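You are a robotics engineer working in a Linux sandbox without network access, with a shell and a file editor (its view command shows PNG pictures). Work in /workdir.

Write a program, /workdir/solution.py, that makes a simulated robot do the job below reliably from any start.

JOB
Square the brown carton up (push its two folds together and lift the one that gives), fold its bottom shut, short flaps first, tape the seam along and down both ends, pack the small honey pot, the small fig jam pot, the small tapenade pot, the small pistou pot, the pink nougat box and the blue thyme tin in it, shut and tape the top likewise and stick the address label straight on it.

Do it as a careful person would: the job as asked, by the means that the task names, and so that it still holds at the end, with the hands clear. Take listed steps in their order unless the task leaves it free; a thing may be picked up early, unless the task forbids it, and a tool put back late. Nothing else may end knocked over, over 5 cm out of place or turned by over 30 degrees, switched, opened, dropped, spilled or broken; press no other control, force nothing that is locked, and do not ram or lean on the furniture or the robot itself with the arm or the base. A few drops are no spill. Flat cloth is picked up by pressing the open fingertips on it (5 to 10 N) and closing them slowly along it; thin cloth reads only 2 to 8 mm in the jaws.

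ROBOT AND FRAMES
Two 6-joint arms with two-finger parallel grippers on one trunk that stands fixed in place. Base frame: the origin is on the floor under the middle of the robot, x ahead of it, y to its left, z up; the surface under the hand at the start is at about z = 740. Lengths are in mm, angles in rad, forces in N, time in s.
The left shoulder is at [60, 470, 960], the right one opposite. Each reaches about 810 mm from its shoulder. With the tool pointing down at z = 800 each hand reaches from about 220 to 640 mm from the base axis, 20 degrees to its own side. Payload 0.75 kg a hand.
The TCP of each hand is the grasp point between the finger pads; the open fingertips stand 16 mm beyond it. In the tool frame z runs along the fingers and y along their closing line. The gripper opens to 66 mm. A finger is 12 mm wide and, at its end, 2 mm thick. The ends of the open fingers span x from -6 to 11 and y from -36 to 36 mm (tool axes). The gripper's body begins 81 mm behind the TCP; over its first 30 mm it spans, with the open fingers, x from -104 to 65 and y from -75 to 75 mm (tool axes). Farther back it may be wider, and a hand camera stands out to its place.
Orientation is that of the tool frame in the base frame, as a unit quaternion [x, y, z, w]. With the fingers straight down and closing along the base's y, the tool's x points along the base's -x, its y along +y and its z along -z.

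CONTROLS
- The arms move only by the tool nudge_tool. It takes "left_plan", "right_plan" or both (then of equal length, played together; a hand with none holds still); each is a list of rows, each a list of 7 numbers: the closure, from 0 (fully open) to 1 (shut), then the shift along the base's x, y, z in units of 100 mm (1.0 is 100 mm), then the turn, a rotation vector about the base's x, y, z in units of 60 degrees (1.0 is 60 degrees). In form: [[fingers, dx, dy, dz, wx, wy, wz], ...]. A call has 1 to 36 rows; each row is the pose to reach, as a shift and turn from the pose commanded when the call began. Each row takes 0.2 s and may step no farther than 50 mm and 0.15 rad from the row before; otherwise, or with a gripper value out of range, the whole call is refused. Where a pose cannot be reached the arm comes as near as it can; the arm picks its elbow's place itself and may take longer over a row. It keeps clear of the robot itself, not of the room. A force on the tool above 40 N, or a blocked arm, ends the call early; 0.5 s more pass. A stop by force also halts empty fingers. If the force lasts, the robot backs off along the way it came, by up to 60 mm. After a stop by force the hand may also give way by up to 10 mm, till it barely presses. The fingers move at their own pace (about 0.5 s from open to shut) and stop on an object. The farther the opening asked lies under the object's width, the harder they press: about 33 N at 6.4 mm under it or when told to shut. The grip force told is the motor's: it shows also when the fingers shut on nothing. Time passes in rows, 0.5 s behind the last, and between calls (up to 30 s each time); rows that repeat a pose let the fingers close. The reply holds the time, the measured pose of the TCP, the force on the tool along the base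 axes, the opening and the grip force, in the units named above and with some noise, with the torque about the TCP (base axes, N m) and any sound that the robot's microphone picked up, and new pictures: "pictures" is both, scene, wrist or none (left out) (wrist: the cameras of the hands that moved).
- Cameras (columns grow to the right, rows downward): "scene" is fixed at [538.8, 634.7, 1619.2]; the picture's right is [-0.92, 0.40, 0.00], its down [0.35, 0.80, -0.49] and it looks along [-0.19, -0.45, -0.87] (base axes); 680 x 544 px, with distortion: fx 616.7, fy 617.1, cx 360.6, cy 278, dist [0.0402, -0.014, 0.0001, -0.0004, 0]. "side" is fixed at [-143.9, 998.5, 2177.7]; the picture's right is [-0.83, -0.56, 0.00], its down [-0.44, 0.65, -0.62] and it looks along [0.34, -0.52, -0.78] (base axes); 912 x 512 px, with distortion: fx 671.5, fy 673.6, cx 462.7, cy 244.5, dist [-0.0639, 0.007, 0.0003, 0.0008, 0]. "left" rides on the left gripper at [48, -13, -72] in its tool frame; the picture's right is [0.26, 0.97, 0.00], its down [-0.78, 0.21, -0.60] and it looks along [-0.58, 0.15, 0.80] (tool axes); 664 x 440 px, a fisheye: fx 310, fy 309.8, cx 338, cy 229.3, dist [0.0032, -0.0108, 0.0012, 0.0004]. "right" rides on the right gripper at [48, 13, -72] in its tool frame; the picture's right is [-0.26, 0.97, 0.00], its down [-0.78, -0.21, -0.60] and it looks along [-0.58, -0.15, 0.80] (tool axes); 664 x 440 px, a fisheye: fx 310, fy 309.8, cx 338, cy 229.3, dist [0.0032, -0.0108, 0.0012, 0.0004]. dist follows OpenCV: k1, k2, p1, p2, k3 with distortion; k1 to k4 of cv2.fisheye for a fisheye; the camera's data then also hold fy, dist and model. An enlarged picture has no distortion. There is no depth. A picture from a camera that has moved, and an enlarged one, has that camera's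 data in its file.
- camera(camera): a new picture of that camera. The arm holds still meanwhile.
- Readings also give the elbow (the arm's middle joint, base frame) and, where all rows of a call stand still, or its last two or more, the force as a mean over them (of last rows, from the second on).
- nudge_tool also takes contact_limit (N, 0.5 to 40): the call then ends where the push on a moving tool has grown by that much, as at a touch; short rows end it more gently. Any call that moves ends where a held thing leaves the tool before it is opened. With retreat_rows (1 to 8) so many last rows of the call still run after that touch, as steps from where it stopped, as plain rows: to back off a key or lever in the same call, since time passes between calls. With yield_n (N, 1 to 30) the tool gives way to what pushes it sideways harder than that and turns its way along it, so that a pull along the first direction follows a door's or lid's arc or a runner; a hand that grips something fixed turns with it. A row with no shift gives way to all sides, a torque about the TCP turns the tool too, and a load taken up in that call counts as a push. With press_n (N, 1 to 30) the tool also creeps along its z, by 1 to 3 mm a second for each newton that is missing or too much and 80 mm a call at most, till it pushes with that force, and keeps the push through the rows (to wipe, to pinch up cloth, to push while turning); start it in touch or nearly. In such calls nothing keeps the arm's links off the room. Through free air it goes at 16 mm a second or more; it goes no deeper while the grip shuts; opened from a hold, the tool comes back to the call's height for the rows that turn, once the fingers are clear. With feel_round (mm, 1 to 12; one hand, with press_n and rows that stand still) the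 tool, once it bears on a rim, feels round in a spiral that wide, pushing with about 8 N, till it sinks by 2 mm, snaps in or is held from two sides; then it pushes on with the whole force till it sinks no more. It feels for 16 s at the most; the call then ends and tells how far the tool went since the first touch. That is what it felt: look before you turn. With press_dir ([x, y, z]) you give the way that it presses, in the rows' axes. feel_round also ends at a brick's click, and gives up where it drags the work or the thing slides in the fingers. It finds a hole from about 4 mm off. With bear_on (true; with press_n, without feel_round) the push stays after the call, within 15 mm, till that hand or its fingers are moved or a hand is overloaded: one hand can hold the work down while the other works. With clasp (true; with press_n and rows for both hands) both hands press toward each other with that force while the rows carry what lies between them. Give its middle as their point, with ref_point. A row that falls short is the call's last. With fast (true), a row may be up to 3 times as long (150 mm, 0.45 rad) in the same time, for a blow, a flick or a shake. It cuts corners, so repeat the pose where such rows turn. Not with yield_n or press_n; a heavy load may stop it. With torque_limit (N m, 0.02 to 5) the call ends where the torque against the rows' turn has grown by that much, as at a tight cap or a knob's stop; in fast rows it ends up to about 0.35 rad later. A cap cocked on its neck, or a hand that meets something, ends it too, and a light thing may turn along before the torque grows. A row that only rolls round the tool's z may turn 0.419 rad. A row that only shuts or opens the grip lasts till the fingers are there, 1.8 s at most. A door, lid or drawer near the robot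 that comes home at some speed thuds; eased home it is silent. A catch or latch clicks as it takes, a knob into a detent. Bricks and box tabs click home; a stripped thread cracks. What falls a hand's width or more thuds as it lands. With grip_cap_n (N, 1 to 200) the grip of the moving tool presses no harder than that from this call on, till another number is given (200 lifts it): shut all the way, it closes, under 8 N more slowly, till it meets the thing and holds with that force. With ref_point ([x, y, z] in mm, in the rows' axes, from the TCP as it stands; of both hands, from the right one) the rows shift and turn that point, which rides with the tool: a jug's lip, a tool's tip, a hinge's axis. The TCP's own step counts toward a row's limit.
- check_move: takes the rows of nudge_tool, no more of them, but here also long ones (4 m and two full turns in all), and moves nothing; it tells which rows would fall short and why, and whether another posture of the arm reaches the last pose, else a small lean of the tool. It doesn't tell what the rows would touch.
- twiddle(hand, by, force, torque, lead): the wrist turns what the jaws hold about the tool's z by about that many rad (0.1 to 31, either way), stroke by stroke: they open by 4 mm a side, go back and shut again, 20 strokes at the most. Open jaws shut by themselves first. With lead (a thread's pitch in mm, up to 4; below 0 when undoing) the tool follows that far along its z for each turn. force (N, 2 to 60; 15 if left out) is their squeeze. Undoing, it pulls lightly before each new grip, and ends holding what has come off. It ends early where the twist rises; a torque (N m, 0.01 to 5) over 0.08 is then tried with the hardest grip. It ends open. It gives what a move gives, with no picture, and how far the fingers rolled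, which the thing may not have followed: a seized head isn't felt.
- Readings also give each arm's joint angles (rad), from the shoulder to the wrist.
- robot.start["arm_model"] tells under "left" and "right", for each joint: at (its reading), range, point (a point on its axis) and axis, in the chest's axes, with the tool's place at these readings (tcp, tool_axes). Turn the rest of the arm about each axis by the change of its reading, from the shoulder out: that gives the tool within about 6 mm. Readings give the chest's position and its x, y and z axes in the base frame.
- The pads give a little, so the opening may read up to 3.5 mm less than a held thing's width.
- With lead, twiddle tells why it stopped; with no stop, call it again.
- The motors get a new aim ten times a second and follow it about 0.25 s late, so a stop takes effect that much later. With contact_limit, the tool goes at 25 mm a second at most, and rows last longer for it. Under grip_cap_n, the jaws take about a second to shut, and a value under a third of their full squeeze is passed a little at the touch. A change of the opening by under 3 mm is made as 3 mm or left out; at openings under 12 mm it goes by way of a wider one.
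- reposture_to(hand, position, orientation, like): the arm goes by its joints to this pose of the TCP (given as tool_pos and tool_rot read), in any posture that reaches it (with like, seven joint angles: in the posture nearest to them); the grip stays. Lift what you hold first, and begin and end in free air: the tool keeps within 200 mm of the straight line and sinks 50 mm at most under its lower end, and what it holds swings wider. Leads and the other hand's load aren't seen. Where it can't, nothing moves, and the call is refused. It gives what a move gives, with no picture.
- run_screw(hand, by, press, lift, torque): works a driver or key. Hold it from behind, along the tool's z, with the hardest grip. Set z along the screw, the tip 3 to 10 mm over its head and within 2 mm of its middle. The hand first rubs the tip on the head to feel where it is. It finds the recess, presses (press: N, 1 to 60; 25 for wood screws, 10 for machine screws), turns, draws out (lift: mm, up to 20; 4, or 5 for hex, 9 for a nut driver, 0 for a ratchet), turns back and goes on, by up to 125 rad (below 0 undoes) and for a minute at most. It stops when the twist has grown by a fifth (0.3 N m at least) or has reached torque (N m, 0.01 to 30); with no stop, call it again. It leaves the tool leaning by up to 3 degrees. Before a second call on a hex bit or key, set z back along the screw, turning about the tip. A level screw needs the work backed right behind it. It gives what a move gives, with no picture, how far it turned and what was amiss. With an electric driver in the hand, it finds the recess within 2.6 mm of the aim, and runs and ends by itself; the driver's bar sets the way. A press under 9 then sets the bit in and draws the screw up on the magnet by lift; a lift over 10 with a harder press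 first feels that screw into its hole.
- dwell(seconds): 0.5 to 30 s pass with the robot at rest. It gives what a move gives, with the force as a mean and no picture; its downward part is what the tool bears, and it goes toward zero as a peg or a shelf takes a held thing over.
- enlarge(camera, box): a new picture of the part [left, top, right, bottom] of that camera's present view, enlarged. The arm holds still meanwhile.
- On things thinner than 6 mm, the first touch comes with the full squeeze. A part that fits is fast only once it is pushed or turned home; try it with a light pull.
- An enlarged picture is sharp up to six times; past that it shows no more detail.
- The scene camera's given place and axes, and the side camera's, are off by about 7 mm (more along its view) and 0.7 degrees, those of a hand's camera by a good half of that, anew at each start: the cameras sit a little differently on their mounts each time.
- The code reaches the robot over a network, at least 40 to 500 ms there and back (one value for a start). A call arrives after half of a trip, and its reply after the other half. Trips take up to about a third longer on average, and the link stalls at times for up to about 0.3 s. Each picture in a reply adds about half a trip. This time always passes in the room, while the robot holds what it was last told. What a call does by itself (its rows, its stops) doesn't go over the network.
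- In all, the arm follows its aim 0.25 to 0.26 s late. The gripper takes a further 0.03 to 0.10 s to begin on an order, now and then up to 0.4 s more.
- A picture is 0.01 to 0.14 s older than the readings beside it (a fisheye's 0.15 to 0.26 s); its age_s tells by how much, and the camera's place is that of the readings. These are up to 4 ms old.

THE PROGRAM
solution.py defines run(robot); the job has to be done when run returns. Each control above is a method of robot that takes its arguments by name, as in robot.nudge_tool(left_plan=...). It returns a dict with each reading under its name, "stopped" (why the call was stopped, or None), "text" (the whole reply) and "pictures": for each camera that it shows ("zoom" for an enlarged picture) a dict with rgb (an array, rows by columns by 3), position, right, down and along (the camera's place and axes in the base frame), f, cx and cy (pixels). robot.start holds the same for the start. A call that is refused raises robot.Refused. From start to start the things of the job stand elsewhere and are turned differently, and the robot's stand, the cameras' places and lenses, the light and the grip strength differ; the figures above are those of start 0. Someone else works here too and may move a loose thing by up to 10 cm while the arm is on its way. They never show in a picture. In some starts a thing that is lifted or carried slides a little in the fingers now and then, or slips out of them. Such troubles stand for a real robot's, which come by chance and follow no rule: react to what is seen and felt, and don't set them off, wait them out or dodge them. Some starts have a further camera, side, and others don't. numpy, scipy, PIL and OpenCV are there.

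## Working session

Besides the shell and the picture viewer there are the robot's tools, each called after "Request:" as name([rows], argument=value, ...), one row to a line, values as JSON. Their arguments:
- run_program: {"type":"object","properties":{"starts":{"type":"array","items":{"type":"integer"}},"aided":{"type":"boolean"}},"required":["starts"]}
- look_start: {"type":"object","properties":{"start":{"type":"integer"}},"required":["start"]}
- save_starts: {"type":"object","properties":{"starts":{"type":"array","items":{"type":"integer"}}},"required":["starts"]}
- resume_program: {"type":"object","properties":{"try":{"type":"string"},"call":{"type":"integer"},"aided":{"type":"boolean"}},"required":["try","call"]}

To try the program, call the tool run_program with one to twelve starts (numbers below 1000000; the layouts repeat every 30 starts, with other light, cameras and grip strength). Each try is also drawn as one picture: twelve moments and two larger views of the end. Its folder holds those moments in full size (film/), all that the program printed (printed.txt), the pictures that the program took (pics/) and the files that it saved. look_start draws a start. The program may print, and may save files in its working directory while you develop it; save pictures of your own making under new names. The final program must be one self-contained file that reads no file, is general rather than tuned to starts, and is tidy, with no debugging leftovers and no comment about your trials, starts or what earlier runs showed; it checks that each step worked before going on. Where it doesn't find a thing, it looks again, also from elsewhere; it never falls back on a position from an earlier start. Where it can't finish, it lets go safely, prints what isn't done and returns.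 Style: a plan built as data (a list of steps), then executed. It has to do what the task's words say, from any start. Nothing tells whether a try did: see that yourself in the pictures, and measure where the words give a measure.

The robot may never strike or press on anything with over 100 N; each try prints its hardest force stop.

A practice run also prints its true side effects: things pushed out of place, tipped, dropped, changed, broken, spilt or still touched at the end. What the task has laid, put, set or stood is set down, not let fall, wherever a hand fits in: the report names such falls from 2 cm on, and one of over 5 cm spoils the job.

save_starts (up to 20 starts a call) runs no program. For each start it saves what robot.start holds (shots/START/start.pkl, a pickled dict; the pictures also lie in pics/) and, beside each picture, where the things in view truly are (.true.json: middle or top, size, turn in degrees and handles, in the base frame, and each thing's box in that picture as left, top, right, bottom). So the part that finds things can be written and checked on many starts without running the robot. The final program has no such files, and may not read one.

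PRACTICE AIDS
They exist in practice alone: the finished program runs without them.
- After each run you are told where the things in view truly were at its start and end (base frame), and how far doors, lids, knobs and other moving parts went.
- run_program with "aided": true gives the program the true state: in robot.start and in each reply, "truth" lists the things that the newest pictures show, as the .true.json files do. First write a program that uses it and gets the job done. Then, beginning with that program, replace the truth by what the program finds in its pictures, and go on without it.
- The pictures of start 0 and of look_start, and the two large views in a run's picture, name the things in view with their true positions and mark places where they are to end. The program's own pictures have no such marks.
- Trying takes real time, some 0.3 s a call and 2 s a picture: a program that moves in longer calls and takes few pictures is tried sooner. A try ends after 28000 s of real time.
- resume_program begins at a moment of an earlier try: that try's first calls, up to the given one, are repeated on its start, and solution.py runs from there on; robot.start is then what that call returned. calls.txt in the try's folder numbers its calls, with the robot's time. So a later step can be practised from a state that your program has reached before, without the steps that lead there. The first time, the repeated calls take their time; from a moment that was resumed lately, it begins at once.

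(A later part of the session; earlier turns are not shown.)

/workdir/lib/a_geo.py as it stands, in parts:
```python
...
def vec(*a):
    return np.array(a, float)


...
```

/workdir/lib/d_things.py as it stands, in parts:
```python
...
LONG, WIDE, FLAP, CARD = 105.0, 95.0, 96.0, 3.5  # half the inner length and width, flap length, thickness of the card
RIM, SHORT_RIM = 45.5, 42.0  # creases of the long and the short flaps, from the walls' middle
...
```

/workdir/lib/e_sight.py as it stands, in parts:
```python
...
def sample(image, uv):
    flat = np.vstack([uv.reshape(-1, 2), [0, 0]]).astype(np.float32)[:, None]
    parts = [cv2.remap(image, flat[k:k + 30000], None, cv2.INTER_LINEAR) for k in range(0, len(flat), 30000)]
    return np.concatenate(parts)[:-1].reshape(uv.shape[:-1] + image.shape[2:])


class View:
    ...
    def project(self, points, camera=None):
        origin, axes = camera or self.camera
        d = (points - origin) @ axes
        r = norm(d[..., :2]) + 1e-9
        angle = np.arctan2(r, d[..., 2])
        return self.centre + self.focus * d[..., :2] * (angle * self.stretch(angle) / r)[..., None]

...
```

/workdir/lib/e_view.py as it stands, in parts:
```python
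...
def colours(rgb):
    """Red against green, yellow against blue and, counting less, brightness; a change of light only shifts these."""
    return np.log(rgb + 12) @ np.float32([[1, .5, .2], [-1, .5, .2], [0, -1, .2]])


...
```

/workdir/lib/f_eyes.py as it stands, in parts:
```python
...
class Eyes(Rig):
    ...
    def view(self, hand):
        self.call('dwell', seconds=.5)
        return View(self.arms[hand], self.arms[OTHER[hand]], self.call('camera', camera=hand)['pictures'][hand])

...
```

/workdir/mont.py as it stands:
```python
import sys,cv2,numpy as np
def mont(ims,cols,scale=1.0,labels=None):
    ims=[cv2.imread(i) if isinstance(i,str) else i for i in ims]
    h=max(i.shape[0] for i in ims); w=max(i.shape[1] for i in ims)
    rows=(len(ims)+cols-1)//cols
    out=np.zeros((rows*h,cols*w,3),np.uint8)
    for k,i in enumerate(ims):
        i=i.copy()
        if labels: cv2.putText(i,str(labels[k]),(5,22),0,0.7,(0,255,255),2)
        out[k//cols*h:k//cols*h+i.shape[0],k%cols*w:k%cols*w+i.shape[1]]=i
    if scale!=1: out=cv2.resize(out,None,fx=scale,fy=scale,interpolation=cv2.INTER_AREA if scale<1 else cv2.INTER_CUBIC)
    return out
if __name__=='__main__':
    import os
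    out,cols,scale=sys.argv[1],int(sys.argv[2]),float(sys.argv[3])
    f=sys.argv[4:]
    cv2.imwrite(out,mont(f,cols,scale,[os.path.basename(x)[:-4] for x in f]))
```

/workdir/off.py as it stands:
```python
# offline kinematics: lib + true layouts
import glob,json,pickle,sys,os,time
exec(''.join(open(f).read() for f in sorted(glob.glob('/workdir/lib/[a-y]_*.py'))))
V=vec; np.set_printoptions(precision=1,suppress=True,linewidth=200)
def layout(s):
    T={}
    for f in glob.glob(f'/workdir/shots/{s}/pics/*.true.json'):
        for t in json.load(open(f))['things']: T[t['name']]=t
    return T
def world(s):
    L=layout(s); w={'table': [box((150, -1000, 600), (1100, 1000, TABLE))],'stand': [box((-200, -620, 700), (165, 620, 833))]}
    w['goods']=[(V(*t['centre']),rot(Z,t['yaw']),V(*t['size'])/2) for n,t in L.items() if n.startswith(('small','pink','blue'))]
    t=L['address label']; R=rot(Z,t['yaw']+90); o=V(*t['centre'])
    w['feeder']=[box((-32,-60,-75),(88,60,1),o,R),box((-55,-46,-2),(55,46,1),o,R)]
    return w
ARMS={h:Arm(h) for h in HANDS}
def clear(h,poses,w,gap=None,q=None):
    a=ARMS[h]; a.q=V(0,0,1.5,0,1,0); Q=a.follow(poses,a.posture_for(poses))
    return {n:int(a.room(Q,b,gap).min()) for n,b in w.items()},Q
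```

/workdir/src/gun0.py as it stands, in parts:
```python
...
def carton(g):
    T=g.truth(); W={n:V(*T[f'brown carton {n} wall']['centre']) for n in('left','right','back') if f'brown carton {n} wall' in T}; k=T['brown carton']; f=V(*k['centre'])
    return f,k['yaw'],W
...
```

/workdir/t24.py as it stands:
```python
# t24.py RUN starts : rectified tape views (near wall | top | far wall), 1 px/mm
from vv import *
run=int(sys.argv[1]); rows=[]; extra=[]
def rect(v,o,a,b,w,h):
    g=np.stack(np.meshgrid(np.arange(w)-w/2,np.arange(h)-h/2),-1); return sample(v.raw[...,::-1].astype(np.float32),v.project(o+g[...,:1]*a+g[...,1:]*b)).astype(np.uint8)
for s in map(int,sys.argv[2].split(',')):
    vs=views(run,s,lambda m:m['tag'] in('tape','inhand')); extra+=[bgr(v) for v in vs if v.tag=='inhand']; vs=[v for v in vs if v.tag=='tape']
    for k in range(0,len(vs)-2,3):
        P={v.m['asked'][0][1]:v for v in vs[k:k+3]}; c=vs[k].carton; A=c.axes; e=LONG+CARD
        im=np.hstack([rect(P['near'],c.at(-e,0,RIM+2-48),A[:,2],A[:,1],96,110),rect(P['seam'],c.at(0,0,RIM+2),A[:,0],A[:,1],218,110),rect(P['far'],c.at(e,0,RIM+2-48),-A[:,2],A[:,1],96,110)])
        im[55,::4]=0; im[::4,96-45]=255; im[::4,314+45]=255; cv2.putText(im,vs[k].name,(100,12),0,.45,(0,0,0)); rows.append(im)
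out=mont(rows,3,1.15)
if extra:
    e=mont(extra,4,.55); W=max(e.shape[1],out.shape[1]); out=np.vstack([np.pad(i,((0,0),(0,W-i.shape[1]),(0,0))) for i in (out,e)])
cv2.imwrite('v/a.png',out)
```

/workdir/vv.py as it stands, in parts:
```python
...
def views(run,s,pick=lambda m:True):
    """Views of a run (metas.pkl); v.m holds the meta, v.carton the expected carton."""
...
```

View /workdir/v/a.png

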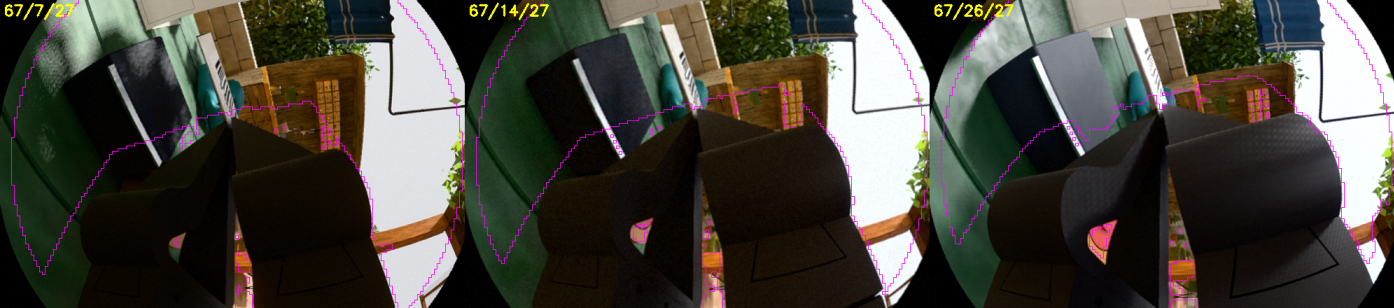

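```bash
cd /workdir && cat >> lib/e_view.py <<'P'


# ---------------------------------------------------------------- the tape

def tape_shows(view, carton, part):
    """At which stations along the seam, or down an end wall, both edges of a strip of tape over the seam are seen."""
    if part == 'seam':
        line = [vec(x, 0, RIM + 2) for x in range(-90, 91, 10)]
    else:
        line = [vec((LONG + CARD) * (1 if part == 'far' else -1), 0, RIM - z) for z in range(6, 60, 4)]
    points = np.array(line)[:, None] + np.outer(np.arange(-52, 53), Y)
    uv = view.project(carton.middle + points @ carton.axes.T)
    image, free = cv2.blur(colours(sample(view.rgb, uv))[..., :2], (5, 1)), sample(view.free, uv)
    step = (image[:, 8:] - image[:, :-8]) * (free[:, 8:] * free[:, :-8])[..., None]
    rise, fall = step[:, :-48], -step[:, 48:]
    edges = np.sqrt(np.maximum((rise * fall).sum(-1), 0))[:, 5:-5]
    return cv2.dilate(edges, np.ones((1, 9)))[:, np.minimum(edges, .15).sum(0).argmax()]
P
cat > t50.py <<'P'
from vv import *
for d in sorted(glob.glob('runs/06[789]_start*')+glob.glob('runs/07[012]_start*')):
    run,s=int(d[5:8]),int(d.split('start')[1])
    for v in views(run,s,lambda m:m['tag']=='tape'):
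        p=v.m['asked'][0][1]; e=tape_shows(v,v.carton,p); print((v.name+' ' if p=='seam' else '')+''.join(str(min(9,int(x/.025))) for x in e),end='\n' if p=='far' else ' ')
P
python3 t50.py; python3 t24.py 67 1,2,7,11,14,20,24,26
```

```text
67/1/9 9999999999999999750 99992201010001 99999999999999
67/11/9 8777888888777766665 99990000000000 00000000000000
67/14/9 9999999999999999999 99992000000000 99999999999999
67/14/25 9999999999999975564 99990009999999 99999999999999
67/2/9 9999999999999999999 10000000000000 10000000000000
67/20/9 9999999999889999888 00010010000000 00000000000000
67/24/9 9999000000000015322 10001000000000 99999999999999
67/26/9 9999999999999999900 99991000000000 99999999999999
67/26/25 9999999999999999999 99990009999999 99999999999999
67/7/9 9999999999999999999 01000000000000 99999999999999
67/7/25 9999999999999997799 99990009999999 00000103999999
68/7/9 9999999999999999998 99999999999999 99999999999999
69/7/9 9999999999999999987 00000000000000 99999999999999
70/1/25 9999999999984421222 12010009999999 99999999999999
71/7/9 9999999999999999877 99999999999999 99999999999999
72/1/25 9999999999975322222 99999999999999 99999999999999
```

View /workdir/v/a.png

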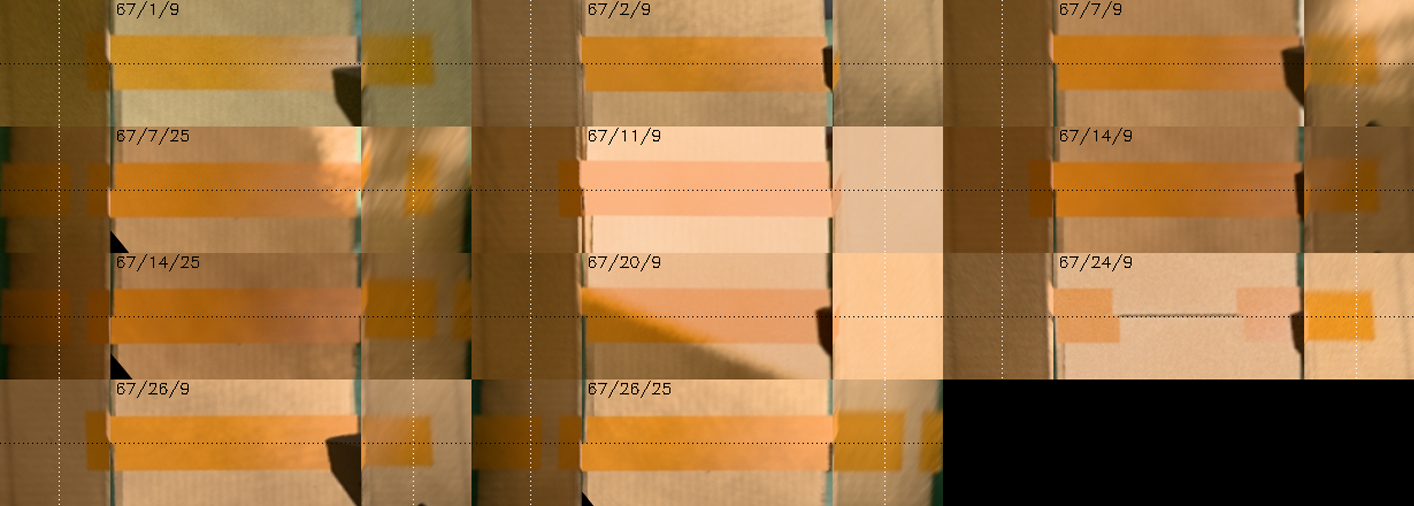

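```bash
cd /workdir && mkdir -p old/lib072 && cp lib/* old/lib072/ && cat lib/b_arm.py && cat dry3.py
```

```text
# ---------------------------------------------------------------- the arm (joints in rad)

LIMITS = np.array([[-3.054, 3.054], [-1.815, 1.2217], [0.035, 3.106], [-3.054, 3.054], [-1.8326, 2.199], [-3.054, 3.054]])
UPPER, FORE, HAND = vec(59.55, 0, 300), 300.0, 199.7
# The soft joints: sag per N m of the arm's own weight and of a load, and the width of their friction band.
SAG = np.radians([0, .179, .177, .63, .43, 1])
GIVE = np.radians([.47, .216, .252, .73, 1.55, 5.5])
NO_PUSH = np.zeros(6)
BAND, BAND_PER_NM = np.radians([.27, .158, .325, .138, .08, .28]), np.radians([0, .083, .027, 0, 0, 0])


def hinge(axis, a):
    c, s, R = np.cos(a), np.sin(a), np.zeros(np.shape(a) + (3, 3))
    i, j = (axis + 1) % 3, (axis + 2) % 3
    R[..., axis, axis], R[..., i, i], R[..., j, j], R[..., j, i], R[..., i, j] = 1, c, c, s, -s
    return R


def hand_boxes(side, gap):
    """The gripper in its tool frame."""
    parts = {'rail': box((-17, -76, -73), (19, 76, -102)), 'slide': box((-36, -76, -90), (30, 76, -102)),
             'eye': box((40, -13 * side - 12, -72), (64, -13 * side + 12, -94)), 'wrist': box((-32, -40, -102), (38, 40, -225)),
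             'bulge': box((-112, -25, -95), (-78, 25, -139)), 'stem': box((-78, -20, -112), (-32, 20, -139))}
    for s in (-1, 1):
        for k, (z0, z1, x0, x1, y1) in enumerate(((16, 6, -4, 10, 4), (6, -10, -9, 14, 10), (-10, -30, -16, 19, 17), (-30, -73, -26, 27, 25))):
            parts[f'finger{s}{k}'] = box((x0, s * (gap / 2 + 1.3 * k), z0), (x1, s * (gap / 2 + y1), z1))
    return parts


class Arm:
    """One arm's kinematics, and how its true pose differs from the pose that it reads."""

    def __init__(self, name):
        self.name, self.side = name, SIDE[name]
        self.shoulder = vec(60, 470 * self.side, 960)
        self.signs = vec(-self.side, 1, 1, -self.side, 1, -self.side)
        self.errors = np.zeros(18)  # joint zeros (deg), base shift, base tilt (deg), camera shift, camera turn (deg)
        self.sense, self.trim = np.zeros(6), np.zeros(6)
        self.grip, self.load, self.cargo, self.push = 0.0, None, np.zeros((0, 3)), NO_PUSH
        self.q = self.command = self.goal = self.gap = None

    def links(self, q):
        """The axes of the six links, the elbow and the wrist; q may hold many postures."""
        R, frames = EYE3, []
        for k, axis in enumerate((2, 1, 1, 2, 1, 2)):
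            R = R @ hinge(axis, q[..., k] * self.signs[k])
            frames.append(R)
        elbow = self.shoulder + frames[1] @ UPPER
        return frames, elbow, elbow + FORE * frames[2][..., 2]

    def read_pose(self, q):
        frames, _, wrist = self.links(q)
        return wrist + HAND * frames[5][..., 2], frames[5]

    def read_joints(self, p, R, near=None):
        """Both wrist postures for a pose as read, or the one nearer to the given joints."""
        w = p - HAND * R[:, 2] - self.shoulder
        upper, bend = norm(UPPER), np.arctan2(UPPER[0], UPPER[2])
        c = (w @ w - upper ** 2 - FORE ** 2) / (2 * upper * FORE)
        if abs(c) > 1:
            raise Trouble(f'the {self.name} hand cannot reach {np.round(p)}')
        turn, e = np.arctan2(w[1], w[0]), np.arccos(c)
        lift = np.arctan2(np.hypot(w[0], w[1]), w[2]) - np.arctan2(FORE * np.sin(e), upper + FORE * np.cos(e)) - bend
        M = (hinge(2, turn) @ hinge(1, lift + e + bend)).T @ R
        both = [vec(turn, lift, e + bend, np.arctan2(s * M[1, 2], s * M[0, 2]), s * np.arccos(np.clip(M[2, 2], -1, 1)),
                    np.arctan2(s * M[2, 1], -s * M[2, 0])) * self.signs for s in (1, -1)]
        return both if near is None else min(both, key=lambda q: abs(q - near)[3:].sum())

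    def pose(self, q=None, errors=None):
        """The true pose of the TCP."""
        e = self.errors if errors is None else errors
        p, R = self.read_pose((self.q if q is None else q) + np.radians(e[:6]))
        tilt = expm(np.radians(e[9:12]))
        return self.shoulder + (p - self.shoulder) @ tilt.T + e[6:9], tilt @ R

    def joints(self, p, R, near=None):
        """The joint readings at which the TCP truly has this pose."""
        e, tilt = self.errors, expm(np.radians(self.errors[9:12]))
        return self.read_joints(self.shoulder + (p - e[6:9] - self.shoulder) @ tilt, tilt.T @ R, near) - np.radians(e[:6])

    def tip(self, point=(0, 0, 16)):
        p, R = self.pose()
        return p + R @ vec(*point)

    def lead(self, q, push=NO_PUSH):
        """The joint aim that brings the soft joints to rest at q while the TCP exerts a force and a torque (N, N m)."""
        F, elbow, wrist = self.links(q)
        origins = np.array([self.shoulder, self.shoulder, elbow, wrist, wrist, wrist])
        axes = np.array([f[:, k] for f, k in zip(F, (2, 1, 1, 2, 1, 2))]) * self.signs[:, None]

        def torque(kg, point, link=5):
            return np.cross(point - origins, axes)[:, 2] * 9.81e-3 * kg * (np.arange(6) <= link)

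        own = (torque(.79, self.shoulder + F[1] @ vec(20, 0, 206), 1) + torque(.32, elbow + 105 * F[2][:, 2], 2)
               + torque(.41, elbow + 250 * F[2][:, 2], 3) + torque(.115, wrist + 46 * F[4][:, 2], 4)
               + torque(.55, wrist + F[5] @ vec(-12, 0, 112)))
        load = torque(self.load[0], wrist + F[5] @ (self.load[1] + HAND * Z)) if self.load else 0
        load = load - np.cross(axes, wrist + HAND * F[5][:, 2] - origins) @ push[:3] / 1000 - axes @ push[3:]
        return q - SAG * own - GIVE * load + (BAND + BAND_PER_NM * abs(own + load)) * self.sense - self.trim

    def boxes(self, q=None):
        """The arm as an obstacle."""
        q = self.q if q is None else q
        p, R = self.pose(q)
        F, elbow, _ = self.links(q)
        parts = [(p + R @ c, R, half) for c, _, half in hand_boxes(self.side, 66 * (1 - self.grip)).values()]
        if len(self.cargo):
            parts.append(box(self.cargo.min(0), self.cargo.max(0), p, R))
        return parts + [box((-30, -42, -30), (30, 42, 325), elbow, F[2]), box((-30, -50, 0), (85, 50, 330), self.shoulder, F[1])]

    def skin(self, q, gap=None):
        """Points all over the hand, its cargo and the forearm, for each posture of q."""
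        gap = 66 * (1 - self.grip) if gap is None else gap
        hand = np.vstack([box_skin(b) for b in hand_boxes(self.side, gap).values()] + [self.cargo])
        p, R = self.pose(q)
        F, elbow, _ = self.links(q)
        fore = box_skin(box((-28, -40, 0), (28, 40, 320)), 45)
        return np.concatenate([p[:, None] + hand @ R.transpose(0, 2, 1), elbow[:, None] + fore @ F[3].transpose(0, 2, 1)], 1)

    def room(self, q, boxes, gap=None):
        """The clearance of each posture of q (rows) from each box (columns)."""
        points = self.skin(q, gap)
        middle = points.mean(1)
        reach = norm(points - middle[:, None]).max(1)
        out = np.array([box_distance(middle, b) - reach for b in boxes]).T
        for k, b in enumerate(boxes):
            near = out[:, k] < 40
            if near.any():
                out[near, k] = box_distance(points[near], b).min(1)
        return out

    def follow(self, poses, q):
        out = []
        for w in poses:
            q = self.joints(w[0], w[1], q)
            out.append(q)
        return np.array(out)

    def posture_for(self, poses):
        """Joints for the first pose from which the others follow well inside the joints' ranges."""
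        def margin(q):
            Q = self.follow(poses, q)
            ends = np.minimum(Q - LIMITS[:, 0], LIMITS[:, 1] - Q)[:, 3:].min()
            jump = abs(np.diff(Q, axis=0, prepend=Q[:1])).max()
            return min(ends, abs(Q[:, 4]).min(), 2.2 - jump, .35) - .02 * abs(q - self.q).max()
        return max(self.joints(*poses[0][:2]), key=margin)

    def route(self, goal, boxes, margin=22):
        """Postures that lead to the goal on straight joint moves, clear of the boxes."""
        ends = np.array([self.q, goal])
        own = np.minimum(margin, self.room(ends, boxes) - 2)

        def free(a, b, first, last):
            t = np.linspace(0, 1, int(abs((b - a) * [3, 3, 3, 1.5, 1.5, 1]).max() / .12) + 3)[:, None]
            Q = a + (b - a) * t
            need = np.full((len(Q), len(boxes)), float(margin))
            p = self.pose(Q)[0]
            for k, used in ((0, first), (1, last)):
                if used:
                    need = np.minimum(need, own[k] + .12 * norm(p - p[-k])[:, None])
            return (self.room(Q, boxes) >= need).all()

        if free(*ends, True, True):
            return [goal]
        rng = np.random.default_rng(0)
        for count in (120, 400):
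            t = np.clip(rng.uniform(-.3, 1.3, (count, 1)), 0, 1)
            spread = rng.uniform(.1, 1, (count, 1)) * [.45, .45, .45, .7, .7, .7]
            nodes = ends[0] + (ends[1] - ends[0]) * t + (rng.normal(size=(count, 6)) - [0, .7, 0, 0, 0, 0]) * spread
            nodes = np.clip(nodes, LIMITS[:, 0] + .1, LIMITS[:, 1] - .1)
            nodes = np.vstack([ends, nodes[self.room(nodes, boxes).min(1) > margin + 3]])
            cost, checked = norm((nodes[:, None] - nodes) * [2, 2, 2, 1, 1, 1]) ** 1.2 + .5, set()
            for _ in range(count):
                length, before = dijkstra(cost, indices=0, return_predecessors=True)
                if np.isinf(length[1]):
                    break
                path = [1]
                while path[0]:
                    path.insert(0, before[path[0]])
                for i, j in zip(path, path[1:]):
                    if (i, j) not in checked and not free(nodes[i], nodes[j], i == 0, j == 1):
                        cost[i, j] = cost[j, i] = np.inf
                        break
                    checked.add((i, j))
                else:
                    return list(nodes[path[1:]])
        raise Trouble(f'no free way for the {self.name} arm')

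# dry run of solution.py on a kinematic mock: dry3.py starts... ; summary of near misses
import os,sys,pickle,io,contextlib,glob,json,time
from multiprocessing import Pool
src=open('/workdir/solution.py').read(); os.makedirs('/tmp/dry',exist_ok=True); os.chdir('/tmp/dry')
def one(SN):
    s0=pickle.load(open(f'/workdir/shots/{SN%30}/start.pkl','rb')); LAY={t['name']:t for f in glob.glob(f'/workdir/shots/{SN%30}/pics/*.true.json') for t in json.load(open(f))['things']}
    G={'SN':SN}; exec(compile(src,'/workdir/solution.py','exec'),G); G['DRY']=True; globals().update({k:v for k,v in G.items() if not k.startswith('__')})
    class Mock:
        Refused=ValueError
        def __init__(m):
            m.start=dict(s0); S=STATE or {}; m.start['truth']=list((S.get('known') or LAY).values()); m.t=0; m.a={h:Arm(h) for h in HANDS}
            if S: m.c={h:S['arms'][h]['command'] for h in HANDS}; near={h:S['arms'][h]['q'] for h in HANDS}
            else: m.c={h:(V(*s0[h+'_tool_pos']),Rotation.from_quat(s0[h+'_tool_rot']).as_matrix()) for h in HANDS}; near={h:V(0,0,0,0,1,0) for h in HANDS}
            m.q={h:m.a[h].read_joints(*m.c[h],near[h]) for h in HANDS}; m.g={h:66 for h in HANDS}; m.start.update(m.r()); m.dev=None
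        def r(m,**k):
            o={'stopped':None,'text':'','clock':m.t,'truth':m.start['truth'],'pictures':{**s0['pictures'],'zoom':s0['pictures']['scene']}}
            d=getattr(m,'dev',None)
            for h in HANDS:
                q=2*m.q[h]-(d.arms[h].lead(m.q[h],d.arms[h].push) if d else m.a[h].lead(m.q[h])); p,R=m.a[h].read_pose(q); gap=m.g[h]
                if d and gap<1:
                    _,me,ar=PLAN[d.step]
                    if me=='pack': gap=GOODS[ar['name']][1]-2
                    if me in ("swing","fold_long"): gap=2.3
                    if h=='right' and me in('take_gun','tape','put_gun'): gap=22
                o.update({h+'_tool_pos':p,h+'_tool_rot':Rotation.from_matrix(R).as_quat(),h+'_joint angles':np.insert(q,2,0),h+'_ft_force':[0,0,0],h+'_ft_torque':[0,0,0],h+'_finger_gap':gap,h+'_grasp_force':0})
            return o
        def nudge_tool(m,**k):
            m.dev=sys._getframe(1).f_locals['self']
            for h in HANDS:
                if h+'_plan' in k:
                    p,R=m.c[h]
                    for w in k[h+'_plan']:
                        c=(p+100*V(*w[1:4]),expm(np.radians(60)*V(*w[4:]))@R)
                        if norm(c[0]-m.c[h][0])>50 or norm(logm(c[1]@m.c[h][1].T))>.15: print('DRY REFUSED row too long',h,c[0])
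                        m.c[h]=c; m.q[h]=m.a[h].read_joints(*m.c[h],m.q[h]); m.g[h]=66*(1-w[0])
            m.t+=.9+.2*len(k.get('left_plan') or k['right_plan']); return m.r()
        def reposture_to(m,hand,position,orientation,like):
            m.dev=sys._getframe(1).f_locals['self']
            m.c[hand]=(V(*position),Rotation.from_quat(orientation).as_matrix()); m.q[hand]=m.a[hand].read_joints(*m.c[hand],np.delete(like,2)); m.t+=2.5; return m.r()
        def __getattr__(m,n):
            if n=='dev': raise AttributeError
            return lambda **k:m.r()
    b=io.StringIO(); t=time.time()
    try:
        with contextlib.redirect_stdout(b): M=Mock(); run(M)
    except Exception:
        import traceback; b.write('DRY '+traceback.format_exc()[-700:].replace('\n','\nDRY '))
    return SN,[l[4:200] for l in b.getvalue().split('\n') if l.startswith('DRY')],G['NEAR'],M.t,time.time()-t
if __name__=='__main__':
    S=[int(a) for a in sys.argv[1:]] or range(30); W={}
    with Pool(2) as p: R=p.map(one,S,1)
    pickle.dump(R,open('/tmp/dry/out.pkl','wb'))
    print('sim %.0f s, cpu %.0f s'%(R[0][3],R[0][4]))
    for s,lines,near,_,_ in R:
        for l in lines: print(s,l)
        for step,h,name,d,n,more in near: w=W.setdefault((step,h,name),{}); w[s]=min(w.get(s,(99,)),(d,n,more))
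    for k in sorted(W):
        w=sorted(W[k].items(),key=lambda x:x[1]); print(*k,len(w),' '.join(f'{s}:{d[0]}' for s,d in w[:5]),'#%d'%w[0][1][1],w[0][1][2])
```

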